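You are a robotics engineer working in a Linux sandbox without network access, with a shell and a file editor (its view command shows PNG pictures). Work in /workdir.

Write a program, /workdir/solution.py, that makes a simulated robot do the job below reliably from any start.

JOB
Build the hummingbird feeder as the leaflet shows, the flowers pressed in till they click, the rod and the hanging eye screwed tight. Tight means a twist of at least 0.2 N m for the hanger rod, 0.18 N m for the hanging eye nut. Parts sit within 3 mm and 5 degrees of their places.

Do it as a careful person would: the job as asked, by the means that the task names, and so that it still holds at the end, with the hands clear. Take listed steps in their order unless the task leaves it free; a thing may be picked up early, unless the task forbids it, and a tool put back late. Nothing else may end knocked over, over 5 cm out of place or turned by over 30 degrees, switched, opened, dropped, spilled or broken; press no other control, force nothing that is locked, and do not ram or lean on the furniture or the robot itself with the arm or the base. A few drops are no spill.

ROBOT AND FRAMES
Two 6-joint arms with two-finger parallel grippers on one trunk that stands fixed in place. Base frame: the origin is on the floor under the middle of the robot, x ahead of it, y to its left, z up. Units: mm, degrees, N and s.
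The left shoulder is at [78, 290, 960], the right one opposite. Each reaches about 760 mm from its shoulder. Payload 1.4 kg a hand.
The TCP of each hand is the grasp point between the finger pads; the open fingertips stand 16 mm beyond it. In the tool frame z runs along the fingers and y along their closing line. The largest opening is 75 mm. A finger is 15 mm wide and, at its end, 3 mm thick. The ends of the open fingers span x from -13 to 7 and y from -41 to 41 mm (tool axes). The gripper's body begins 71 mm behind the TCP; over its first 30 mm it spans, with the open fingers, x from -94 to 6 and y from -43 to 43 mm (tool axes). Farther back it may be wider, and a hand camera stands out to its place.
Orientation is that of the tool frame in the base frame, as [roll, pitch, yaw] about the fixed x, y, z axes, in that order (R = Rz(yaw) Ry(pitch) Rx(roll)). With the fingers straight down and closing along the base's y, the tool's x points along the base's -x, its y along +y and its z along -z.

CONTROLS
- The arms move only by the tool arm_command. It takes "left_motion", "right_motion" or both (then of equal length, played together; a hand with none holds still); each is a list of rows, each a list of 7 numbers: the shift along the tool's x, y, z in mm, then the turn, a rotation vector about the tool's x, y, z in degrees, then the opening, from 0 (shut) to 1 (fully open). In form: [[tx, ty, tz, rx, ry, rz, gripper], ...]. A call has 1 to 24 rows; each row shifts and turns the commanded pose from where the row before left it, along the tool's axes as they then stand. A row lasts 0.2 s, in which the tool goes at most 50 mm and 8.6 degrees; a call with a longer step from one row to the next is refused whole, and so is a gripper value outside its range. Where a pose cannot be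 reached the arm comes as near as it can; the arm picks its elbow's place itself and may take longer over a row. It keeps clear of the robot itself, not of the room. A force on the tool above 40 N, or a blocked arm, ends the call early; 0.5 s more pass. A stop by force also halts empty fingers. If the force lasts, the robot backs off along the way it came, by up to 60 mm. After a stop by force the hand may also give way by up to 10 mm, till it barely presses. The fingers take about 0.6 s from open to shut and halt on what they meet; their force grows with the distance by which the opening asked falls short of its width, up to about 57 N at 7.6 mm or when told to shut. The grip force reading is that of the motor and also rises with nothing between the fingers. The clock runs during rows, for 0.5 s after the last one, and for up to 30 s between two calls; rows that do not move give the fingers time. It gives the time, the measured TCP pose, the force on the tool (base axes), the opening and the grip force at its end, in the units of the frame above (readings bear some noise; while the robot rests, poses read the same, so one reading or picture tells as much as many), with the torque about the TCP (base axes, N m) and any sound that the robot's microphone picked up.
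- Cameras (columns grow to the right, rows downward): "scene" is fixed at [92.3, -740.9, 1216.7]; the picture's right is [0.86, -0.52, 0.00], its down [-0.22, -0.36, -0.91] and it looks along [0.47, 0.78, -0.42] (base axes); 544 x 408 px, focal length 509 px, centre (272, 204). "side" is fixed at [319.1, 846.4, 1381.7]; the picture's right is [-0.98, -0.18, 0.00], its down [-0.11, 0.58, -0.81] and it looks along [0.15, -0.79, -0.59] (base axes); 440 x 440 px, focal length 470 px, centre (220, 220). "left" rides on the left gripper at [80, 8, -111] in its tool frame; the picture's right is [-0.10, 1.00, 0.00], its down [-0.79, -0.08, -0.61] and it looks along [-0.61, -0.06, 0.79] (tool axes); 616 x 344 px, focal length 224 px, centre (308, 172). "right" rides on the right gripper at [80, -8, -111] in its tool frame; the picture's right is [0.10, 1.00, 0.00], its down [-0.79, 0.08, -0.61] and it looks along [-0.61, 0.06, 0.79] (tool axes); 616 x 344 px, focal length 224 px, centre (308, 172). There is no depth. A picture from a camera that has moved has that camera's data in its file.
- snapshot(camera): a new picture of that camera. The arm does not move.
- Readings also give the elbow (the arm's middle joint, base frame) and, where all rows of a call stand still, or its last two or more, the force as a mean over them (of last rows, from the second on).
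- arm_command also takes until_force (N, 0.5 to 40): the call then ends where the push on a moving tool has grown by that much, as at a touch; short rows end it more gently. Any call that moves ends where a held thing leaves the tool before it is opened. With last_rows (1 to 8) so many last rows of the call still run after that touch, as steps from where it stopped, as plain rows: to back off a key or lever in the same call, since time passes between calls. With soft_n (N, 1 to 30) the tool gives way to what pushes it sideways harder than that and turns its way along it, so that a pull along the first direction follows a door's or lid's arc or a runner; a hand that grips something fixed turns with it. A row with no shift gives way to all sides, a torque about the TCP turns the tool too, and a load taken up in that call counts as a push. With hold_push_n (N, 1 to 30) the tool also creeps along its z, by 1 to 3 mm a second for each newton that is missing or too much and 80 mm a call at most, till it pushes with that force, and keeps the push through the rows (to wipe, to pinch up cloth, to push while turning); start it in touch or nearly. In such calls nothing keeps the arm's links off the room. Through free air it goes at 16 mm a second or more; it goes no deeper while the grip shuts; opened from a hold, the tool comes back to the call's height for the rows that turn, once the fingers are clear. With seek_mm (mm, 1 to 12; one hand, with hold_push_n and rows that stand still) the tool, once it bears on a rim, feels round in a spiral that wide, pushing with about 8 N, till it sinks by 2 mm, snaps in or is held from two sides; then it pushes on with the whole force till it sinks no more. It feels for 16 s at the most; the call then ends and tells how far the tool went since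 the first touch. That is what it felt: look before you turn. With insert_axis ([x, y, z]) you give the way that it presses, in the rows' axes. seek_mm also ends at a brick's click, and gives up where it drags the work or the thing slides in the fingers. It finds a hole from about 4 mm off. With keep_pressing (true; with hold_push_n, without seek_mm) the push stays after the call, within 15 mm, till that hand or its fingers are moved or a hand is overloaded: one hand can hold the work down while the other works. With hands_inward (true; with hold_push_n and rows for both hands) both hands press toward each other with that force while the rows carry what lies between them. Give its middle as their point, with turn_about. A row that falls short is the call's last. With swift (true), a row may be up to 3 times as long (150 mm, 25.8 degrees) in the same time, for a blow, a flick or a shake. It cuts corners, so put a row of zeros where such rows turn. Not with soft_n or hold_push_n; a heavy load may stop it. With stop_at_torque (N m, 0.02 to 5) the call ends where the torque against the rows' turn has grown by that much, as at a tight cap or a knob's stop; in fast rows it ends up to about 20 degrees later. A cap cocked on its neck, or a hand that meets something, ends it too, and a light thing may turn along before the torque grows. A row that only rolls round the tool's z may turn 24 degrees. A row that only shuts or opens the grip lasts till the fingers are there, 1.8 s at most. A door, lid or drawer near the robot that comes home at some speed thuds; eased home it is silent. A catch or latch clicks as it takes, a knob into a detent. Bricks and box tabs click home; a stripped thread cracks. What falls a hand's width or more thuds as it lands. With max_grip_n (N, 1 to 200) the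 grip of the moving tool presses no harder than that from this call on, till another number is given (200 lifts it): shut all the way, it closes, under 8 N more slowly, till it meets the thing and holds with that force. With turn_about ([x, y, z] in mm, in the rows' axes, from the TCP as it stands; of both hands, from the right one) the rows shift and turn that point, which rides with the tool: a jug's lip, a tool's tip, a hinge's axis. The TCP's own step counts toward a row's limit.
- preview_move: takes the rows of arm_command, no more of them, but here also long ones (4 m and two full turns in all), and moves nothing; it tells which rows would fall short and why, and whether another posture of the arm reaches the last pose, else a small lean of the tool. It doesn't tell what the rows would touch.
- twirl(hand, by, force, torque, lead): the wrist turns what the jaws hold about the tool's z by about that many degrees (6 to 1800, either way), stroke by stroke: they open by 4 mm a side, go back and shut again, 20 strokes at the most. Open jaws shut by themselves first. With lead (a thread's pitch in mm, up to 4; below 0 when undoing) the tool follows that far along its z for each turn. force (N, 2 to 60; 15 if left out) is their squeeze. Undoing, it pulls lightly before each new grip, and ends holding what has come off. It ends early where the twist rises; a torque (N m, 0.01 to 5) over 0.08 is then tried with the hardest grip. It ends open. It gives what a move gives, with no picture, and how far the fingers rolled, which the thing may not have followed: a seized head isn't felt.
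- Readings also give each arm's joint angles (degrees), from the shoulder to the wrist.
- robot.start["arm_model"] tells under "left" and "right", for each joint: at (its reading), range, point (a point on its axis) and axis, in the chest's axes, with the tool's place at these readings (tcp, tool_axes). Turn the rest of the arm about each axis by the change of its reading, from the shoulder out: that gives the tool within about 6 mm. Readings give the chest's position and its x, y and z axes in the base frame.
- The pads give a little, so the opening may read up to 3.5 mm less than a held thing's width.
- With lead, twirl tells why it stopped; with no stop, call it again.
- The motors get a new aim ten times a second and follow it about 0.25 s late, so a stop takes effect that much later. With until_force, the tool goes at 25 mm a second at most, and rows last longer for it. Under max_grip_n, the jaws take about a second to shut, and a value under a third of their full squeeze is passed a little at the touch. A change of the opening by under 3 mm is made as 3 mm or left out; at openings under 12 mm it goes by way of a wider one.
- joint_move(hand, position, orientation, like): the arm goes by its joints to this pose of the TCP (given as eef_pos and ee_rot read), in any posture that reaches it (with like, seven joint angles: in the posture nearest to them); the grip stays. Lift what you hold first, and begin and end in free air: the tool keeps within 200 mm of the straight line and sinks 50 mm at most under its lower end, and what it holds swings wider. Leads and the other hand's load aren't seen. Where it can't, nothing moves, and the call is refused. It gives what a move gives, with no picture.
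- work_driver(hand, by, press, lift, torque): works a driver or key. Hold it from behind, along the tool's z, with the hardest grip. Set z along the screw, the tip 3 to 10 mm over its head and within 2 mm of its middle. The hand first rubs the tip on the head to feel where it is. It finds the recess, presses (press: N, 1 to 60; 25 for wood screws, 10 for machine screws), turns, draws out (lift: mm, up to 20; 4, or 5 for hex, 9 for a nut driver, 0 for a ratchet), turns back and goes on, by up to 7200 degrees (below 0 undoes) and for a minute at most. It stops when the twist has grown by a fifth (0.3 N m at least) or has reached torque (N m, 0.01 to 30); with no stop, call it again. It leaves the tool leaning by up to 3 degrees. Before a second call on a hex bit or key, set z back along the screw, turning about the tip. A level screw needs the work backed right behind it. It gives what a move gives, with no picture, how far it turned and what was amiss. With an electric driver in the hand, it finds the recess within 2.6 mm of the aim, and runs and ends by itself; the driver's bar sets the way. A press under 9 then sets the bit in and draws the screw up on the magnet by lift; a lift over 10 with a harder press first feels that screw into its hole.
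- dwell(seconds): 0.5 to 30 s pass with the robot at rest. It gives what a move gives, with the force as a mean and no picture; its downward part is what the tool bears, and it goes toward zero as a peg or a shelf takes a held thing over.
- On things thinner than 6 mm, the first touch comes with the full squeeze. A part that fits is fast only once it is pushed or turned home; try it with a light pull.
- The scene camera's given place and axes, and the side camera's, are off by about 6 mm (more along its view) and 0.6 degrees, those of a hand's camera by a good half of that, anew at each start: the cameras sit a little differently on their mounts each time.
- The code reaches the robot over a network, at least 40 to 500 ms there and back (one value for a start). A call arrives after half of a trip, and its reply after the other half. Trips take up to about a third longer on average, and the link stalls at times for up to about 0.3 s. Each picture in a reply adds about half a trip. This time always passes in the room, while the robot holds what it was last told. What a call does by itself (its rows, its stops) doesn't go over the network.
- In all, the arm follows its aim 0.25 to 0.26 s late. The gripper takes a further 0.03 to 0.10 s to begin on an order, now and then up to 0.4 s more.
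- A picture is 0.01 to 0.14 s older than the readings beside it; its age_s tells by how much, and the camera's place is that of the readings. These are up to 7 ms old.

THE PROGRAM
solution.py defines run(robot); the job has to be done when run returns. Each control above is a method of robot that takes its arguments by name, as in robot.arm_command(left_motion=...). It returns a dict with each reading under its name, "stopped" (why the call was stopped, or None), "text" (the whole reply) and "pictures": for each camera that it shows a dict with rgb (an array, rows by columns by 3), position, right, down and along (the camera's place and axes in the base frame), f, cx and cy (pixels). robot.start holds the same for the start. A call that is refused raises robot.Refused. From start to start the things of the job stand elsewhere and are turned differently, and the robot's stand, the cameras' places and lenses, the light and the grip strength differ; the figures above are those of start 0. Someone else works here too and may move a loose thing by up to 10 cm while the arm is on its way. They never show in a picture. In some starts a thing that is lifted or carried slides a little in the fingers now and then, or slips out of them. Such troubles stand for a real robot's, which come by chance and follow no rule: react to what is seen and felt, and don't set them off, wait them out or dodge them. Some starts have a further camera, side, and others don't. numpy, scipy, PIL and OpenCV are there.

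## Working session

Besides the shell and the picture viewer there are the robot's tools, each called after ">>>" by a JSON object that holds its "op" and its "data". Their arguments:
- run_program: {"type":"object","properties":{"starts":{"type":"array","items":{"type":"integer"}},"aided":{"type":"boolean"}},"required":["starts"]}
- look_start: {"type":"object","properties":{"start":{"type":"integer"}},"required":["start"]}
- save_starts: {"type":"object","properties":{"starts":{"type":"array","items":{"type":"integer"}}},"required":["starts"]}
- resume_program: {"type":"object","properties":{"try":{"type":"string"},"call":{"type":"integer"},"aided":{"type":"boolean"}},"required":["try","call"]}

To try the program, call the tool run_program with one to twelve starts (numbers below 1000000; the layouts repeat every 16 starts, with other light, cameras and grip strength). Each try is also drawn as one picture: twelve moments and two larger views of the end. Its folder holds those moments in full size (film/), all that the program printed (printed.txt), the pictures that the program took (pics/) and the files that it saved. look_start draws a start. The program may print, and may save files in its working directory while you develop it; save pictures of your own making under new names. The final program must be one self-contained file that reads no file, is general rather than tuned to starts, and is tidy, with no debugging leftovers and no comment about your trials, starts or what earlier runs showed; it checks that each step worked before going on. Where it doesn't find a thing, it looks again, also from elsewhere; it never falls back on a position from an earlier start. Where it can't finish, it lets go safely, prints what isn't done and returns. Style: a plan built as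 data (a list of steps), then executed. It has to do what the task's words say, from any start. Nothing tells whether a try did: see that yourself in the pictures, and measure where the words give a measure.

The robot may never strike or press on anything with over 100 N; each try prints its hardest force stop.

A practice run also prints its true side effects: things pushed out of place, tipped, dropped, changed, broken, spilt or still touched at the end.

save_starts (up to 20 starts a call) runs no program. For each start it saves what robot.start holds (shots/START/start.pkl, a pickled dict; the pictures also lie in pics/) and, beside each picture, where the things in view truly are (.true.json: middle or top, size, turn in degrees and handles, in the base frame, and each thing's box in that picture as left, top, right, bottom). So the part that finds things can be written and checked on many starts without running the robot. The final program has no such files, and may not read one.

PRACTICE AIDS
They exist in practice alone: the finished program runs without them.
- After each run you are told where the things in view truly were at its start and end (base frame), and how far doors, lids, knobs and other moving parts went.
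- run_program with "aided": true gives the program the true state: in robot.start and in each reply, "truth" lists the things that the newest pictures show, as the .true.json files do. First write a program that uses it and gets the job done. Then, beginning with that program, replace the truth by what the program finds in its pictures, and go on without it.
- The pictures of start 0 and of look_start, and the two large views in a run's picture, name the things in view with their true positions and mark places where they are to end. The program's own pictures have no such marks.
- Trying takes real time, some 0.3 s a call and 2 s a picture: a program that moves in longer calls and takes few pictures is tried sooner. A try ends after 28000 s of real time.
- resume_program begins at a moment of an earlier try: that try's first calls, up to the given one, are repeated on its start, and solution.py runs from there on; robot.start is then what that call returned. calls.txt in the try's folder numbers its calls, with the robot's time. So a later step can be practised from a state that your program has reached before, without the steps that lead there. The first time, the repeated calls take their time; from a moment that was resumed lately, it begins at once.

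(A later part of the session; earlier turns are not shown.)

```bash
cd /workdir/dev; cat src/f_finding.py src/g_hand.py
```

```text
# ---------------------------------------------------------------- finding the parts

FLOWERS = ['flower 1', 'flower 2', 'flower 3', 'flower 4']
PARTS = ['basin', 'ring', 'cover', 'roof', 'cup', *FLOWERS, 'rod', 'nut']
TABLE = np.array([(230, -620), (790, 760)])

# How a part may rest: its tilt, the height of its origin, how far the tilt may be off, the height on its axis
# of the patch that shows, and by how much better a rare stance has to fit.
Stance = namedtuple('Stance', 'tilt lift give seen rare', defaults=[0.0])
STANCES = {'basin': [Stance(0, 0, 3, 34)], 'ring': [Stance(0, 0, 4, 8)], 'cover': [Stance(0, 0, 4, 14)],
           'roof': [Stance(0, 0, 4, 21)], 'cup': [Stance(0, 0, 10, 14)],
           'flower': [Stance(0, 0, 3, 21), Stance(61, 3, 5, 21), Stance(180, 23.3, 3, 21)],
           'rod': [Stance(0, 0, 2, 30), Stance(0, 0, 2, 8), Stance(92, 14.5, 3, 40), Stance(92, 14.5, 3, 8)],
           'nut': [Stance(90, 12, 8, 10), Stance(0, 0, 3, 12), Stance(112, 13, 6, 10, 0.08)]}

# The least and the largest area of a part's patch, how far off it can be made out, and how well it has to fit.
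Patch = namedtuple('Patch', 'low high farthest least', defaults=[0.6])
PATCHES = {'basin': Patch(2500, 22000, 650), 'ring': Patch(900, 6000, 650), 'cover': Patch(3500, 22000, 650),
           'roof': Patch(3500, 26000, 650), 'cup': Patch(600, 4500, 560), 'flower': Patch(250, 1500, 520),
           'rod': Patch(350, 3000, 560), 'nut': Patch(100, 1200, 520, 0.48)}


def height_rows(world, part):
    rows = part.jacobian()[2:3].copy()
    rows[0, world.table] -= 1
    return rows


def settle(world, part):
    """Uses that a loose part stands level on the board or on the table, once the pictures leave no doubt."""
    if part.level or part.parent:
        return
    pose, J = part.pose, part.jacobian()
    stance = min(STANCES[part.kind], key=lambda stance: abs(stance.tilt - angle(pose[:3, 2], UP)))
    lying = stance.tilt % 180 > 0
    if not lying:
        rows, misses = J[3:5] / 0.15, np.degrees(np.cross(pose[:3, 2], UP))[:2] * np.sign(pose[2, 2]) / 0.15
        if world.surprise(rows, misses) > 12:
            return
        world.learn(rows, misses)
    rows = height_rows(world, part)
    above, doubt = part.place[2] - stance.lift - world.board, np.sqrt(rows @ world.spread @ rows.T).item()
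    for level in (0, -BOARD):
        if abs(above - level) < 2.5 * doubt + 0.7 and (doubt < 1.6 or level == 0 and part.shape.radius > 50):
            give = 1.0 if lying else 0.25
            world.learn(rows / give, np.array([level - above]) / give)
            part.level = True
            return


def patch_point(world, picture, pixel, height):
    eye = picture.camera.pose
    ray = eye[:3, :3] @ picture.ray(pixel)
    return eye[:3, 3] + ray * (world.board + height - eye[2, 3]) / min(ray[2], -1e-3)


def resting_pose(world, picture, pixel, stance, turn):
    R = rot(turn * UP) @ rot((stance.tilt, 0, 0))
    return frame(patch_point(world, picture, pixel, stance.lift + R[2, 2] * stance.seen) - R[:, 2] * stance.seen, R)


def try_stance(world, picture, part, pixel, stance, turn):
    """Fits the part to a patch, supposing that it rests in that stance. Returns how well that went."""
    lying = stance.tilt % 180 > 0
    turning = 12 if lying else 4 if part.shape.symmetry else 0
    part.put_at(resting_pose(world, picture, pixel, stance, turn), [40, 40, 40, stance.give, stance.give, turning])
    world.learn(height_rows(world, part) / 4, np.array([-0.5]))
    start, near = world.state.copy(), np.zeros(len(world.state))
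    near[part.at[:2]] = (0.25 * part.shape.size + 1) ** 2
    world.search(picture, part, np.diag(near))
    if part.shape.radius > 50:
        start = world.state.copy()
        world.refine(picture, part, start, world.spread, (9, 9, 5))
    if part.shape.symmetry and not lying:
        part.base = part.base @ spin(world.turn_to_fit(picture, part))
    fit = world.refine(picture, part, start, world.spread, (4, 4, 2, 2))
    shown = world.outline(picture, part, 4)[1]
    if fit is None or shown < 0.45:
        return 0.0
    world.state = start
    doubt = stance.rare + 0.012 * world.surprise(fit.rows, fit.misses)
    if stance.tilt:
        doubt += 0.12 * ramp(norm(part.place - picture.camera.place), 200, 400) + 0.4 * (1 - shown) * (part.kind == 'nut')
    world.learn(fit.rows, fit.misses)
    return fit.quality - doubt


def likely_turns(world, picture, part, pixel, stance):
    """The two most likely headings of a part that lies on its side."""
    turns, scores = np.arange(0, 360, 15.0), []
    shifts = np.stack(np.meshgrid(*[np.arange(-9, 9.1, 1.5)] * 2, 0), -1).reshape(-1, 3) @ picture.camera.pose[:3, :3]
    for turn in turns:
        C = inv(picture.camera.pose) @ resting_pose(world, picture, pixel, stance, turn)
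        scores.append(picture.scores(C, whole_outline(part.shape.contours, inv(C)[:3, 3], 3 / picture.f), shifts, 1.3).max())
    first = np.argmax(scores)
    return turns[first], turns[np.argmax(np.where(np.abs((turns - turns[first] + 180) % 360 - 180) > 40, scores, 0))]


def stances(world, picture, part, pixel):
    """A trial for each way in which the part may rest at that pixel."""
    for stance in STANCES[part.kind]:
        for turn in likely_turns(world, picture, part, pixel, stance) if stance.tilt % 180 else (0,):
            yield partial(try_stance, world, picture, part, pixel, stance, turn)


def explained(world, picture, pixel, colour):
    """Whether a patch belongs to a part that is already accounted for."""
    eye = picture.camera.pose
    ray = eye[:3, :3] @ picture.ray(pixel)
    for part in world.things():
        alike = colour in (part.shape.colour, 'brass') and (part.kind, colour) != ('ring', 'brass')
        if part.sure and alike or (part.kind, colour) == ('rod', 'yellow'):
            if norm(np.cross(put(part.pose, part.shape.cloud) - eye[:3, 3], ray)).min() < 7 or (
                    part.kind == 'ring' and norm(np.cross(part.place - eye[:3, 3], ray)) < 30):
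                return True
    return False


def patches(world, picture, part):
    """The patches in the picture whose colour, size and place suit the part."""
    low, high, farthest, _ = PATCHES[part.kind]
    for pixel, area in picture.blobs(part.shape.colour):
        point = patch_point(world, picture, pixel, 15)
        distance = norm(point - picture.camera.place)
        area = area * (distance / picture.f) ** 2 * picture.ray(pixel)[2] ** 3
        if (not low < area < high or distance > farthest or (point[:2] < TABLE[0]).any() or (point[:2] > TABLE[1]).any()
                or explained(world, picture, pixel, part.shape.colour)):
            continue
        if part.kind != 'nut' or (picture.detail(pixel, 14 * picture.f / distance) > 0.05
                                  and world.in_sight(picture.camera.place, point + 12 * around([0, 120, 240]), part).all()):
            yield pixel, point


def find(world, picture):
    """Looks all over the picture for the loose parts whose place is not sure. Poor fits are kept as leads."""
    def missing(kind):
        return [part for part in world.parts.values() if part.kind == kind and not part.sure and part.parent is None]

    for kinds in (['basin'], ['ring'], ['cover', 'roof'], ['cup'], ['rod'], ['flower'], ['nut']):
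        options = []
        for part in [part for kind in kinds for part in missing(kind)[:1]]:
            before = part.base, world.state, world.spread
            for pixel, point in patches(world, picture, part):
                score = world.best_of(part, stances(world, picture, part, pixel), 0, 0.78)
                part.base, world.state, world.spread = before
                options.append((score - (0.001 * norm((point - part.place)[:2]) if part.known else 0), part.kind, pixel, point))
        for score, kind, pixel, point in sorted(options, key=lambda option: -option[0]):
            if missing(kind) and not explained(world, picture, pixel, SHAPES[kind].colour):
                part = min(missing(kind), key=lambda part: norm(part.place - point) if part.known else 60)
                least = PATCHES[kind].least
                if score > least and world.best_of(part, stances(world, picture, part, pixel), least - 0.1, 0.78):
                    part.known, part.sure, part.level = True, True, False
                    settle(world, part)
                else:
                    world.leads.append((score, kind, point))


# ---------------------------------------------------------------- moving

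FRICTION = np.array([(0.28, 0.15, 0.34, 0.72, 0.66, 0.7), (0, 0.52, 0.29, 0.05, 0, 0)])
SAG = np.array([0.0, -0.085, -0.15, -0.25, 0.0, 0.0])
DELAY = np.array([0.0, 0.05, 0.06, 0.08, 0.1, 0.08])
STIFFNESS = np.radians([80, 80, 80, 10, 10, 10])
LIFT = np.array([0.0, -1.0, 0.0, 1.0, 0.0, 0.0])
TUCKED = np.array([0.0, 80.0])
OPEN = 75.0


class Trouble(Exception):
    """A step did not work."""


def pointing(azimuth, pitch):
    """Tool axes with the fingers leaning by pitch from straight down toward the azimuth."""
    return rot(np.multiply.outer(azimuth, UP)) @ rot(np.multiply.outer(pitch, (0, -1, 0))) @ np.diag([-1.0, 1.0, -1.0])


def eased(count):
    return (1 - np.cos(np.pi * np.arange(1, count + 1) / count))[:, None] / 2


class Hand(Arm):
    """Drives an arm. Each joint trails its command by its friction, so the command leads it by as much."""

    def __init__(self, robot, world, side):
        super().__init__(world, robot.start, side)
        self.robot, self.reading, self.rows, self.sounds = robot, robot.start, [], ''
        self.command, self.grip, self.held_width, self.taken_at = self.q.copy(), 1.0, 0.0, None
        self.trail = np.zeros(6)

    @property
    def friction(self):
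        return self.drag(self.q)[0]

    @property
    def twist(self):
        """The torque with which the tool turns something clockwise, seen from above."""
        return self.reading[self.side + '_ft_torque'][2]

    @property
    def slack(self):
        """The command at which the joints, as they stand, push on nothing."""
        return self.q + self.drag(self.q)[1]

    def drag(self, q):
        """By how many degrees friction and sag keep the joints from their command."""
        load = self.chain.loads(q)
        return FRICTION[0] + FRICTION[1] * np.abs(load) + self.trail, SAG * load

    def queue(self, commands):
        """Adds rows to the next call; a step too long for one row is split."""
        for command in commands:
            for count in range(1, 40):
                poses = self.chain.links(np.linspace(self.command, command, count + 1))[0]
                steps = inv(poses[:-1]) @ poses[1:]
                rows = np.c_[steps[:, :3, 3], turn_of(steps[:, :3, :3]), np.full(count, self.grip)]
                if norm(rows[:, :3]).max() < 120 and norm(rows[:, 3:6]).max() < 25:
                    break
            self.rows, self.command = self.rows + list(rows), np.array(command)

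    def send(self, commands, **options):
        """Plays the rows. Returns whether they ran to their end."""
        self.queue(commands)
        rows, self.rows = np.array(self.rows), []
        if (norm(rows[:, :3]) > 49).any() or (norm(rows[:, 3:6]) > 8.5).any():
            options['swift'] = True
        for first in range(0, len(rows), 24):
            self.reading = self.robot.arm_command(**{self.side + '_motion': rows[first:first + 24].tolist()}, **options)
            self.sounds += str(self.reading.get('heard') or '')
            for arm in self.world.arms:
                arm.read(self.reading)
            if self.reading['stopped']:
                self.command = self.q.copy()
                break
        if self.held and self.width < max(self.held_width - 6, 0.3 * self.held_width):
            part = self.lose()
            raise Trouble('the %s slipped out' % part.kind)
        return not self.reading['stopped']

    def lose(self):
        part, self.held = self.held, None
        part.hand_to(None)
        part.put_at(raised(part.pose, self.world.board - put(part.pose, part.shape.cloud)[:, 2].min()), [20, 20, 5, 10, 10, 0])
        part.sure = False
        return part

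    def follow(self, path, rest=2, free=True, push=0.0):
        """Takes the joints along the path, a row for each of its points, pushing down with the tool if asked."""
        start, at, lead, way, commands = self.q, self.q, self.command - self.slack, np.zeros(6), []
        lead = np.clip(lead, -self.friction, self.friction)
        speeds = np.gradient(np.vstack([start, path, path[-1]]), axis=0)[1:-1] / 0.2
        speeds[-1] = 0
        for q, speed, friction, sag in zip(path, speeds, *self.drag(path)):
            moves = np.abs(q - at) > 0.12
            way = np.where(moves, np.sign(q - at), way)
            lead = np.where(moves, way * friction, lead)
            at = np.where(moves | (np.sign(q - at) == way), q, at)
            commands.append(at + lead + sag + DELAY * speed + (self.lead_for(q, push) if push else 0))
        done = self.send(commands + commands[-1:] * rest)
        if done and free:
            self.catch_up(way * (np.abs(self.q - start) > 0.4) * (way == np.sign(self.q - start)))
        return done

    def catch_up(self, way):
        """The rows only shift the robot's command, which so drifts off. After a free move, the joints show where it lies."""
        lead = self.command - self.slack
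        misses = lead - np.where(way, way * self.friction, np.clip(lead, -self.friction, self.friction))
        usual = np.clip(misses, -0.6, 0.6)
        self.trail = np.clip(self.trail + 0.06 * way * usual, -0.25, 0.4)
        self.command = self.command - 0.25 * usual - np.where(np.abs(misses) > 1.6, 1, 0.5) * (misses - usual)

    def line(self, goal, speed=110, **options):
        """Moves the tool straight to a true pose."""
        step = gap(self.pose, goal)
        length = max(norm(step[:3]), 2.5 * norm(step[3:]))
        path, room = self.solve(moved(self.pose, eased(int(6 * length / speed + 0.4 * np.sqrt(length)) + 2) * step))
        if room.min() < -4 or np.abs(np.diff(np.vstack([self.q, path]), axis=0)).max() > 25:
            raise Trouble('the %s arm does not reach' % self.side)
        return self.follow(path, **options)

    def clearance(self, poses, points, width):
        """For each tool pose, the gripper's distance from the nearest of the points (80 at most), and its lowest height."""
        low = np.min([put(pose, block.corners)[..., 2].min(-1) for pose, block in self.blocks(poses, width)], 0)
        points = points[points[:, 2] > low.min() - 40]
        points = points[norm(points[:, None] - put(poses[::3], (-20, 0, -90))).min(1) < 260]
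        near = np.full(len(poses), 80.0)
        for pose, block in self.blocks(poses, width) if len(points) else ():
            near = np.minimum(near, block.distance(pose, points))
        return near, low

    def cloud(self, q=None):
        """Points on this arm and on what it holds, for the other arm to keep away from."""
        q = self.q if q is None else q
        joints, tool = self.chain.links(q)[1], self.pose_at(q)
        corners = [put(pose, (block.corners[:, None] + block.corners).reshape(-1, 3)[::3] / 2) for pose, block in self.blocks(tool)]
        forearm = line(joints[2], joints[3], 40)[0][:, None] + 45 * np.r_[np.eye(3), -np.eye(3)]
        load = [put(tool @ self.held.local, self.held.cloud)] if self.held else []
        return np.concatenate(corners + load + [forearm.reshape(-1, 3)])

    def obstacles(self, skip=(), arms=True):
        clouds = [put(part.pose, part.shape.cloud) for part in self.world.things()
                  if part not in skip and part.parent not in skip and not part.carried]
        return np.concatenate(clouds + [arm.cloud() for arm in self.world.arms if arms and arm is not self] + [np.zeros((1, 3))])

    def room_along(self, path, points):
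        """The distance of the gripper and of what it holds from the points and the board, along a path."""
        poses = self.pose_at(path)
        near, low = self.clearance(poses, points, self.width if self.held else max(self.width, self.grip * OPEN))
        if self.held:
            load = put(poses @ self.held.local, self.held.cloud[::4])
            middle, bottom, top = load.mean(1), load[..., 2].min(1), load[..., 2].max(1)
            radius = norm((load - middle[:, None])[..., :2]).max(1)
            aside = norm(points[None, :, :2] - middle[:, None, :2]) - radius[:, None]
            apart = np.maximum(bottom[:, None] - points[:, 2], points[:, 2] - top[:, None])
            near, low = np.minimum(near, np.maximum(aside, apart).min(1)), np.minimum(low, bottom)
        return np.minimum(near, low - self.world.board - BOARD)

    def route(self, q, start=None):
        """The way by the joints to q that rises least while it keeps clear, and how much room it has to spare."""
        start = self.q if start is None else start
        points, u, best = self.obstacles(), np.linspace(0, 1, 25)[:, None], (-np.inf, None)
        ends = self.room_along(np.array([start, q]), points)
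        for height, wait in ((0, 0), (4, 0.03), (8, 0.07), (13, 0.11), (19, 0.13), (13, 0.25), (26, 0.13), (26, 0.27)):
            across = ramp(u, wait, 1 - wait)
            hump = np.sin(np.pi / 2 * np.minimum(ramp(u, 0, 0.35), ramp(u, 1, 0.65)))
            path = start + (q - start) * (3 * across ** 2 - 2 * across ** 3 if height else u) + height * hump * LIFT
            path = np.clip(path, np.minimum(self.chain.limits[0] + 3, np.minimum(start, q)),
                           np.maximum(self.chain.limits[1] - 3, np.maximum(start, q)))
            tool = self.pose_at(path)[:, :3, 3]
            wanted = np.minimum(25, np.minimum(ends[0] - 2 + 0.25 * norm(tool - tool[0]), ends[1] - 2 + 0.25 * norm(tool - tool[-1])))
            best = max(best, ((self.room_along(path, points) - wanted).min(), path), key=lambda way: way[0])
            if best[0] > 0:
                break
        return best

    def detour(self, q):
        """The best way to q by a place higher up, or nearer to the trunk, than its two ends."""
        ways = []
        for end in (q, self.q):
            for via in (end + 14 * LIFT, end + 28 * LIFT, np.r_[end[0], TUCKED, end[3:]]):
                via = np.clip(via, self.chain.limits[0] + 3, self.chain.limits[1] - 3)
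                if self.room_along(via[None], self.obstacles())[0] > 15:
                    legs = self.route(via), self.route(q, via)
                    ways.append((min(spare for spare, _ in legs), np.vstack([path for _, path in legs])))
                    if ways[-1][0] > 0:
                        return ways[-1]
        return max(ways, key=lambda way: way[0], default=(-np.inf, None))

    def travel(self, path, speed):
        length = np.r_[0, np.cumsum(np.abs(np.diff(path, axis=0) * (1.2, 1.2, 1, 0.8, 0.7, 0.55)).max(1) + 1e-9)]
        stations = eased(int(6 * length[-1] / speed + 0.5 * np.sqrt(length[-1])) + 2)[:, 0] * length[-1]
        if not self.follow(np.array([np.interp(stations, length, joint) for joint in path.T]).T):
            raise Trouble('the %s arm was stopped on its way' % self.side)

    def reach(self, poses):
        """Joint angles for tool poses, wherever the arm now stands, and their room."""
        wrist = put(poses, (-44, 0, -166)) - self.chain.points[0]
        q = np.zeros(poses.shape[:-2] + (6,)) + (0, 35, 90, 35, 90, 0)
        q[..., 0] = -heading(wrist)
        q[..., 5] = np.clip((heading(poses[..., :3, 1]) - heading(wrist) + 90) % 360 - 180, -125, 125)
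        return self.solve(poses, q)

    def outside(self, pose, least=45):
        """A pose clear of all things, which the arm reaches, and from which the open fingers slide straight to this one."""
        slant, far, lean = np.reshape(np.meshgrid([0, 25, -25, 50, -50, 75, -75, 100, -100], [least, 70, 100], [0, 12, 24]), (3, -1))
        outward = unit(np.cross(pose[:3, 3] - self.chain.points[0], UP))
        steps = np.c_[far[:, None] * around(slant)[:, [1, 0]] @ (pose[:3, [0, 2]] * (1, -1)).T, np.outer(lean, outward)]
        effort, points, best = 0.05 * far + 0.1 * lean + 0.03 * np.abs(slant), self.obstacles(), (-np.inf, pose)
        reached = self.reach(moved(pose, steps))[1] > 2
        for i in np.argsort(effort):
            if reached[i] and 14 - effort[i] > best[0]:
                poses = moved(pose, np.outer(np.linspace(0, 1, 9), steps[i]))
                near, low = self.clearance(poses, points, self.grip * OPEN)
                if near.min() > min(near[0], 4) - 1.5 and low.min() > min(low[0] - 1, self.world.board + 25) and self.reach(poses[1:])[1].min() > -2:
                    shut = min(self.clearance(poses[-1:], points, width)[0][0] for width in (0, 25, 50))
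                    best = max(best, (min(shut, 14) - effort[i], poses[-1]), key=lambda way: way[0])
        return best[1]

    def withdraw(self):
        if self.clearance(self.pose[None], self.obstacles(arms=False), 0)[0][0] < 14 or self.pose[2, 3] < self.world.board + 50:
            self.line(self.outside(self.pose))

    def set_fingers(self, width, force=None):
        self.grip = float(np.clip(width / OPEN, 0, 1))
        return self.send([self.command], **({'max_grip_n': force} if force else {}))

    def sway(self, point):
        """How a point of the tool moves for each degree of each joint."""
        return (lever(point - self.pose[:3, 3]) @ self.kinematics()[1])[:3]

    def above(self, point, height):
        """The shift that raises a point of the tool along the arc on which the shoulder alone moves it."""
        along = self.sway(point)[:, 1]
        return height * along / along[2]

    def miss(self, point, target):
        """How far the target lies beside that arc."""
        along = unit(self.sway(point)[:, 1])
        return target - point - along * (along @ (target - point))

    def trim(self, point, target):
        """Brings the point onto that arc with the wrist, whose roll makes the finest steps. The shoulder keeps the height."""
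        whole, step = self.sway(point), np.zeros(6)
        sway = np.array([self.miss(point, point + column) for column in whole.T]).T
        for joints in ([3, 5], [3, 4]):
            step[:] = 0
            step[joints] = np.clip(np.linalg.lstsq(sway[:, joints], self.miss(point, target), rcond=None)[0], -3, 3)
            if abs(step[5]) < 2.2:
                break
        step[1] = -(whole @ step)[2] / whole[2, 1]
        way = np.sign(step) * (np.abs(step) * norm(whole.T) > (0, 2.0, 0, 0.35, 0.35, 0.15))
        ready = np.where(way != 0, self.slack + way * np.maximum(self.friction, way * (self.command - self.slack)), self.command)
        before = self.q
        self.send([ready + share * np.abs(way) * step for share in (0, 0.6, 1, 1, 1)])
        self.trace('trim', np.round(step * np.abs(way), 2).tolist(), np.round(self.q - before, 2).tolist(), quiet=True)

    def dip(self, point, depth):
        """Lowers a point of the tool by the shoulder alone."""
        step = np.eye(6)[1] * -depth / self.sway(point)[2, 1]
        return self.follow(self.q + np.outer((0.13 / abs(step[1]), 0.45, 0.85, 1), step), free=False)

    def lead_for(self, q, force, point=None):
        """How far the command has to lead the joints to push straight down (N) at a point, by default the TCP."""
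        J = self.chain.jacobian(q)[1]
        return -force * (J if point is None else lever(point - self.pose[:3, 3]) @ J)[2] / np.radians(1000) / STIFFNESS

    def most_push(self):
        """The hardest push before the command leads the tool so far that the arm counts as blocked."""
        lag = self.kinematics()[1] @ self.lead_for(self.q, 1.0)
        return min(105 / norm(lag[:3]), 18 / norm(lag[3:]))

    def press(self, point, force):
        """Pushes a point of the tool straight down for a moment; such a short push may be a little harder."""
        lead = self.lead_for(self.q, min(force, 1.3 * self.most_push()), point)
        self.send([*self.slack + np.outer((0.3, 0.6, 0.85, 1, 1, 1, 0.6, 0.3), lead), self.command, self.command])

    def picture(self):
        return Picture(self.camera, self.robot.snapshot(camera=self.side)['pictures'][self.side])
```

```bash
cd /workdir/dev; cat src/h_grasps.py src/i_looking.py
```

```text
# ---------------------------------------------------------------- choosing grasps

# Where on its axis a part is held and how wide it is there, how low the fingertips may go, how far the TCP stays
# back, how hard the fingers press, every how many degrees the part offers them a grip, and how far the TCP lies beside it.
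Hold = namedtuple('Hold', 'height width floor depth force every beside', defaults=[15, 1.5])
HOLDS = {'cover': Hold(21, 25.6, 11.5, 4, 35), 'ring': Hold(10, 37.2, 2.5, 4, 30), 'flower': Hold(22, 30.5, 13.5, 5, 42, 60, 3.5),
         'rod': Hold(106, 5.6, 84, 0, 40), 'roof': Hold(35, 26.8, 26.5, 4, 35), 'cup': Hold(16, 51.5, 3, 3, 20),
         'nut': Hold(8, 26, 2, 8, 40), 'basin': Hold(64, 6.6, 58.3, 4, 57)}
STEM_HOLD = Hold(9, 16, -np.inf, 12, 25, beside=0)

# How uncertain a hand's camera is about the distance of a small part in that hand, and how much it usually errs.
MISJUDGED = {'flower': (1.5, -1.8), 'nut': (1.5, 0.0)}
AZIMUTHS = np.arange(24) * 15.0
BACK = frame((0, 0, -50))

# A part is set down at pose, turned by one of turns; it comes from rise above, and is then screwed on by twist.
# A firm goal needs the grip that the part offers. The fingers should not lean by more than lean; to spare them
# that, the part may be left tilted by as much as it rights itself.
Goal = namedtuple('Goal', 'pose turns rise twist firm lean rights', defaults=[0, False, 90, 0])
Grasp = namedtuple('Grasp', 'cost hand tool turn opening')


def upright(pose):
    return angle(pose[:3, 2], UP) < 30


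def on_its_head(pose):
    return angle(pose[:3, 2], UP) > 150


def hold_for(part, pose):
    return STEM_HOLD if on_its_head(pose) else HOLDS[part.kind]


def tip_height(poses, opening=0.0):
    return put(poses, [(x, y, TIP) for x in (6.4, -5.5) for y in (opening / 2, -opening / 2)])[..., 2].min(-1)


def grips(hold, pitches, first=0.0):
    """Tool poses in the part's frame, by azimuth and pitch, each as deep as the fingertips may go."""
    poses = frame(hold.height * UP, pointing(first + AZIMUTHS[:, None], pitches[None, :])) @ frame((hold.beside, 0, 0))
    depth = np.clip((hold.floor - tip_height(poses)) / np.maximum(-poses[..., 2, 2], 0.3), hold.depth, 12.5)
    return poses @ frame(-depth[..., None] * UP)


def strain(hand, poses, *further):
    """A cost for each tool pose, infinite unless the arm reaches it and the further poses that belong to it."""
    cost, down = np.full(poses.shape[:-2], np.inf), poses[..., 2, 2] < 0.1
    if down.any():
        q, room = hand.reach(poses[down])
        for pose in further:
            good = room > 3
            if good.any():
                room[good] = np.minimum(room[good], hand.reach(pose[down][good])[1])
        lean = angle(poses[down][:, :3, 2], -UP)
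        cost[down] = np.where(room > 3, 3.5 * ramp(room, 18, 3) ** 2 + (lean / 35) ** 2 + (q[:, 5] / 110) ** 2 + ((q[:, 4] - 90) / 50) ** 2, np.inf)
    return cost


def placing_strain(hand, goal, tools):
    poses = goal.pose @ tools
    return strain(hand, poses, raised(poses, goal.rise), *([goal.pose @ spin(-goal.twist) @ tools] if goal.twist else []))


def crowding(hand, pose, points, width, floor, own=()):
    """A cost for how near the gripper comes to things, at the pose and on its way there."""
    near, low = hand.clearance(pose @ frame(np.outer((0, -15, -35), UP)), points, width)
    palm = min(put(pose, block.corners)[:, 2].min() for block in PALM + FINGER[2:]) - hand.world.board
    if len(own) and hand.clearance(pose[None], own, width)[0][0] < 1 or near.min() < 2.5 or low[0] < floor + 1.5 or palm < 8:
        return np.inf
    return 3 * ramp(near.min(), 10, 2.5) ** 2 + 2 * ramp(palm, 25, 8) ** 2


def spared(pitch, goal):
    """By how much a part that rights itself is left tilted, so that the gripper stays clear of the table."""
    return np.clip(pitch - np.clip(pitch, -30, 40), -goal.rights, goal.rights)


def best_grasp(hand, part, pose, goal, others):
    """The best way for a hand to take the part from the pose to the goal, clear of the points in others."""
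    hold, floor = hold_for(part, pose), put(pose, part.shape.cloud)[:, 2].min()
    pitches = np.arange(-30, 61, 7.5) if upright(pose) else np.arange(-100, 101, 7.5) + 180 * on_its_head(pose)
    tools = grips(hold, pitches, 0 if upright(pose) else heading(pose[2, :3]))
    tools = tools @ frame(-np.clip(floor + 3 - tip_height(pose @ tools, hold.width + 16), 0, 10)[..., None] * UP)
    taking, take = pose @ tools, np.full(tools.shape[:2], np.inf)
    askew = AZIMUTHS[:, None] % (hold.every if upright(pose) or on_its_head(pose) else 180) > 0
    offered = ~(askew & goal.firm) & (np.abs(taking[..., 2, 1]) < (0.45 if upright(pose) else 0.3))
    take[offered] = strain(hand, taking[offered], raised(taking[offered], 35))
    take += 3 * askew
    if np.isinf(take.min()):
        return None
    place, steps = np.full(take.shape, np.inf), np.round(np.asarray(goal.turns) / 15).astype(int)
    useful = np.any([np.roll(np.isfinite(take), step, 0) for step in steps], 0)
    placed = grips(hold, pitches - spared(pitches, goal)) if goal.rights else tools
    place[useful] = placing_strain(hand, goal, placed[useful])
    place += ((pitches - 12) / 45) ** 2 * upright(goal.pose) + (np.maximum(pitches - goal.lean, 0) / 4) ** 2
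    place += (spared(pitches, goal) / 20) ** 2
    costs = take[:, None] + place[(np.arange(24)[:, None] + steps) % 24]
    own = put(pose, part.shape.cloud[norm(part.shape.cloud[:, :2]) > hold.width / 2 + 3])
    openings, fetching, leaving, best = ((min(OPEN, hold.width + 20), 0), (hold.width + 11, 2.2)), {}, {}, None
    for index in np.argsort(costs, axis=None)[:1500]:
        i, k, j = np.unravel_index(index, costs.shape)
        cost, n = costs[i, k, j], (i + steps[k]) % 24
        if not np.isfinite(cost) or best and cost > best.cost - 0.1:
            break
        if (i, j) not in fetching:
            fetching[i, j] = min((crowding(hand, taking[i, j], others, width, floor, own) + extra, width) for width, extra in openings)
        if np.isfinite(fetching[i, j][0]) and (n, j) not in leaving:
            leaving[n, j] = crowding(hand, goal.pose @ placed[n, j], others, hold.width + 8, hand.world.board - BOARD)
        cost += fetching[i, j][0] + leaving.get((n, j), 0)
        if np.isfinite(cost) and (best is None or cost < best.cost):
            best = Grasp(cost, hand, tools[i, j], goal.turns[k], fetching[i, j][1])
    return best


def righted(hand, goal):
    """The held part's pose in the tool once it has righted itself."""
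    local = hand.held.local
    return moved(local, np.eye(6)[4] * -spared(heading(-local[[2, 0], 2]), goal))


def best_turn(hand, goal):
    """The turn at which the hand best sets down what it holds, as that now sits between its fingers."""
    tools, others = spin(np.array(goal.turns)) @ inv(righted(hand, goal)), hand.obstacles(arms=False)
    costs = [cost + min(5, crowding(hand, goal.pose @ tool, others, hand.width + 8, hand.world.board - BOARD)) if cost < np.inf else cost
             for cost, tool in zip(placing_strain(hand, goal, tools), tools)]
    return goal.turns[np.argmin(costs)] if min(costs) < np.inf else None


# ---------------------------------------------------------------- looking

# Hand, place of the TCP, azimuth and pitch from which its camera sees a stretch of the table.
LOOKOUTS = [('left', 330, 370, 1000, 5, 0), ('left', 470, 300, 975, 0, 12), ('right', 330, -270, 1000, 0, 0),
            ('right', 470, -200, 975, 8, 12), ('left', 450, 140, 970, -15, 12), ('right', 420, -60, 970, 20, 12),
            ('left', 320, 150, 995, -15, -3), ('right', 460, -380, 970, -8, 12), ('left', 440, 460, 970, 15, 12),
            ('right', 300, -80, 995, 20, -3)]
ASIDE = {'left': (250, 420, 990), 'right': (250, -380, 990)}

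# How far a held part may have slid down between the fingers, and by how much it may have swung.
SLIPS = [(0, 0), (0, 11), (0, -11), (7, 0), (15, 0), (23, 0), (-6, 0), (0, 24), (0, -24), (8, 14), (8, -14)]


class Looker:
    """Moves the hands about and keeps track of the parts."""

    def __init__(self, robot):
        self.robot, self.world = robot, World()
        self.left, self.right = self.hands = [Hand(robot, self.world, side) for side in ('left', 'right')]
        self.parts = self.world.parts
        for name in PARTS:
            self.parts[name] = Body(self.world, None, np.eye(4), np.zeros(6), name.split()[0])
        self.basin = self.parts['basin']

    def other(self, hand):
        return self.right if hand is self.left else self.left

    def built(self):
        """What shows where the build stands, the best marks first. The basin counts until the cover hides it."""
        return [part for part in map(self.parts.get, ('ring', 'roof', 'cover', 'rod', 'cup')) if part.fitted] or [self.basin]

    def study(self, picture, parts):
        """Measures those of the parts that the picture shows; returns the ones that it confirms."""
        seen = []
        for part in dict.fromkeys(mark for part in parts for mark in (self.built() if part is self.basin else [part])):
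            quality = part.known and self.world.track(picture, part, 3.0 if part.parent is None else 1.5)
            if part.parent is picture.camera.parent and quality < 0.45 and self.world.outline(picture, part, 8)[1] > 0.25:
                quality = self.regain(picture, part, quality) or quality
            if quality:
                settle(self.world, part.parent if part.fitted else part)
                seen.append(part)
            self.trace('study', picture.camera.parent.side, part.kind, round(float(quality), 2), quiet=True)
        return seen

    def regain(self, picture, part, quality):
        """Looks for a held part along the ways in which it may slide and swing between the fingers."""
        local, down = part.local, unit(-part.parent.pose[2, :3] * (1, 0, 1))

        def trial(slide, swing):
            part.put_at(frame(slide * down, rot((0, swing, 0))) @ local, [2.5, 0.5, 3, 1.5, 5, 1.5])
            return self.world.track(picture, part, 0)
        found = self.world.best_of(part, (partial(trial, *slip) for slip in SLIPS), 0.6, 0.75)
        self.trace('regain', part.kind, round(float(quality), 2), round(found, 2), gap(local, part.local))
        return found

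    def refind(self, picture):
        """Looks for the whole build farther afield, in case it has been moved or has turned."""
        mark, local = self.built()[0], self.basin.local
        keyed = [part for part in self.built() if part.shape.symmetry]

        def trial(shift):
            self.basin.put_at(frame(shift) @ local, [25, 25, 1, 0.3, 0.3, 0])
            for least in (0.2, 0.5):
                quality = self.world.track(picture, mark, 4, least)
                self.basin.loosen([4, 4, 0, 0, 0, 0])
                if quality and keyed:
                    self.basin.put_at(self.basin.local @ spin(self.world.turn_to_fit(picture, keyed[0])), [4, 4, 1, 0.3, 0.3, 3])
            return quality
        found = self.world.best_of(self.basin, (partial(trial, shift) for shift in [np.zeros(3), *60 * around(np.arange(6) * 60)]), 0.55, 0.7)
        self.trace('refind', round(found, 2), gap(local, self.basin.local))
        return found

    def landmarks(self, picture):
        """The parts on the table that the picture shows, the largest first."""
        eye = picture.camera.pose
        near = [part for part in self.world.things() if not part.carried and (part in self.built() or not part.fitted and part is not self.basin)
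                and picture.within(put(inv(eye), part.place)) and norm(part.place - eye[:3, 3]) < PATCHES[part.kind].farthest - 40]
        return sorted(near, key=lambda part: norm(part.place - eye[:3, 3]) / part.shape.size)

    def confirm(self, picture, part):
        """Measures a loose part; where it fits poorly, tries the other ways in which it may rest there."""
        quality = self.world.track(picture, part, 3.0)
        if quality < 0.72 and part.shape.radius < 30 and self.world.outline(picture, part, 8)[1] > 0.45:
            pixel = picture.pixel(put(inv(picture.camera.pose) @ part.pose, STANCES[part.kind][0].seen * UP))
            if self.world.best_of(part, stances(self.world, picture, part, pixel), max(quality, PATCHES[part.kind].least - 0.05), 0.78):
                quality, part.level = 1.0, False
        self.trace('confirm', part.kind, round(float(quality), 2), part.place, angle(part.pose[:3, 2], UP))
        return quality > 0.45

    def overview(self, hand, wanted=None):
        """Checks all that the hand's camera shows against what is believed, and looks for what is missing."""
        picture = hand.picture()
        if hand.width > 40 and not hand.held:
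            self.world.track(picture, hand)
        for part in self.landmarks(picture):
            loose = part.parent is None
            if self.confirm(picture, part) if part is wanted and loose else self.study(picture, [part]):
                part.sure = True
                settle(self.world, part)
            elif loose and (part is wanted or self.world.outline(picture, part, 8)[1] > 0.7):
                part.sure = False
        flowers = sorted((part for part in self.world.things() if part.kind == 'flower'),
                         key=lambda part: (part.parent is None, part is not wanted, not part.sure))
        for i, flower in enumerate(flowers):
            if flower.parent is None and any(twin.known and norm(twin.place - flower.place) < 20 for twin in flowers[:i]):
                flower.known = flower.sure = False
        find(self.world, picture)

    def look(self, hand, *parts):
        return self.study(hand.picture(), parts)

    def measure(self, hand, *parts):
        """Both cameras look at the build and at the parts. Returns those that either of them confirms."""
        marks, pictures = [part for part in self.built() if part not in parts], [eye.picture() for eye in (hand, self.other(hand))]
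        seen = [part for picture in pictures for part in self.study(picture, marks)]
        if not seen and any(self.refind(picture) for picture in pictures[::-1]):
            seen = [part for picture in pictures for part in self.study(picture, marks)]
        if not seen:
            self.basin.sure = False
            raise Trouble('the basin is not where it was')
        return seen + [part for picture in pictures for part in self.study(picture, parts)]

    def stand_aside(self, hand):
        self.move(hand, frame(ASIDE[hand.side], pointing(0, 0)), yielding=True)

    def make_room(self, hand, *poses):
        """Sends the other hand aside if it is in the way of this one at any of the tool poses."""
        other = self.other(hand)
        points = np.concatenate([hand.cloud(hand.reach(pose)[0]) for pose in poses])
        if other.clearance(other.pose[None], points, other.width)[0][0] < 45:
            self.stand_aside(other)

    def move(self, hand, pose, yielding=False):
        """Takes the tool to a pose by a free way. Unless it yields to the other hand, that one makes room."""
        other, (q, room) = self.other(hand), hand.reach(pose)
        if room < -2:
            raise Trouble('the %s arm does not reach' % hand.side)
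        if not yielding:
            self.make_room(hand, pose)
        for attempt in range(3):
            spare, path = hand.route(q)
            if (attempt or spare < -5) and not yielding and norm(other.pose[:3, 3] - ASIDE[other.side]) > 50:
                self.stand_aside(other)
                spare, path = hand.route(q)
            if spare < -5:
                spare, path = max((spare, path), hand.detour(q), key=lambda way: way[0])
            self.trace('move', hand.side, pose[:3, 3], angle(pose[:3, 2], -UP), 'spare', spare, attempt, quiet=spare > 0 and not attempt)
            if spare < -12:
                raise Trouble('there is no free way for the %s arm' % hand.side)
            hand.travel(path, 60 if hand.held else 80)
            if np.abs(hand.q - q).max() < 3.5:
                return
        raise Trouble('the %s arm does not get there' % hand.side)

    def lookout(self, side, x, y, z, azimuth, pitch):
        """Looks out from there, or from higher up if the build is in the way."""
        hand = getattr(self, side)
        poses = frame([(x - 0.6 * up, y, z + up) for up in (0, 40, 80, 120)], pointing(azimuth, pitch))
        poses = poses[(hand.clearance(poses, hand.obstacles(arms=False), OPEN)[0] > 30) & (hand.reach(poses)[1] > 0)]
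        if len(poses) and not hand.held:
            hand.grip = 1.0
            self.move(hand, poses[0])
            self.overview(hand)

    def survey(self):
        for count, lookout in enumerate(LOOKOUTS):
            if count >= 4 and all(part.sure for part in self.parts.values() if part.shape.radius > 20):
                break
            self.lookout(*lookout)

    def view_pose(self, hand, point, distances, pitches, points, target=None, slope=-0.42):
        """A pose from which this hand's camera sees the point, with the gripper clear of the points."""
        azimuth, mount = heading(point - hand.chain.points[0]), hand.camera.local
        for distance in distances:
            for pitch in pitches:
                for turn in (0, 15, -15, 35, -35):
                    R = pointing(azimuth + turn, pitch)
                    eye = point - distance * R @ mount[:3, :3] @ unit(np.array([0, slope, 1]))
                    pose = frame(eye - R @ mount[:3, 3], R)
                    if hand.reach(pose)[1] > 4 and (target is None or self.world.past_parts(eye, point[None], target).all()):
                        near, low = hand.clearance(pose[None], points, OPEN)
                        if near[0] > 50 and low[0] > self.world.board + 40:
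                            return pose

    def viewers(self, point, target=None, distances=(230, 270, 320, 380)):
        """Takes one free hand after the other to where its camera sees the point from close by."""
        for hand in sorted(self.hands, key=lambda hand: norm(point - hand.chain.points[0])):
            pose = self.view_pose(hand, point, distances, (10, 22, 35, 0), hand.obstacles(arms=False), target)
            if pose is not None and not hand.held:
                hand.grip = 1.0
                self.move(hand, pose)
                yield hand

    def inspect(self, point, part):
        """Looks for the part at a point, from close by."""
        part.sure = False
        for hand in self.viewers(point + 10 * UP, part):
            self.overview(hand, part)
            break
        return part.sure

    def locate_build(self):
        """Finds the basin with what is mounted on it."""
        if self.basin in self.built():
            return self.locate(self.basin)
        for hand in self.viewers(self.basin.place + 50 * UP, distances=(270, 320, 380)):
            picture = hand.picture()
            if self.built()[0] in self.study(picture, self.built()) or self.refind(picture):
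                self.basin.sure = True
                return
        raise Trouble('the feeder is nowhere to be seen')

    def locate(self, part):
        """Finds a loose part: where it was last seen, else at whatever looked like it, else from the lookouts."""
        if part.known and self.inspect(part.place, part):
            return
        part.hand_to(None)
        checked = []
        for lookout in [None] + LOOKOUTS:
            if lookout:
                self.lookout(*lookout)
            leads = sorted((lead for lead in self.world.leads if lead[1] == part.kind), key=lambda lead: -lead[0])
            self.world.leads = [lead for lead in self.world.leads if lead[1] != part.kind]
            fresh = [point for _, _, point in leads if all(norm(point - old) > 60 for old in checked)]
            for point in [part.place] if part.sure else fresh[:2]:
                if part.sure or all(norm(point - old) > 60 for old in checked):
                    checked.append(point)
                    if self.inspect(point, part) and (norm(part.place - point) < 60 or self.inspect(part.place, part)):
                        return
        raise Trouble('the %s is nowhere to be seen' % part.kind)

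    def watch(self, hand, point, *poses):
        """Puts the other hand where its camera sees the build up to the point, clear of this hand's poses."""
        other, foot = self.other(hand), self.basin.place + 45 * UP
        points = np.concatenate([other.obstacles()] + [hand.cloud(hand.reach(pose)[0]) for pose in poses])
        distances = np.array([220, 260, 310, 370, 430]) + 0.25 * abs(point[2] - foot[2])
        pose = self.view_pose(other, (point + foot) / 2, distances, (45, 35, 25, 53, 60), points, slope=-0.33)
        if pose is not None and norm(gap(other.pose, pose)[:3]) > 25:
            other.grip = 1.0
            with suppress(Trouble):
                self.move(other, pose, yielding=True)
        if pose is None or norm(gap(other.pose, pose)[:3]) > 25:
            self.make_room(hand, *poses)
```

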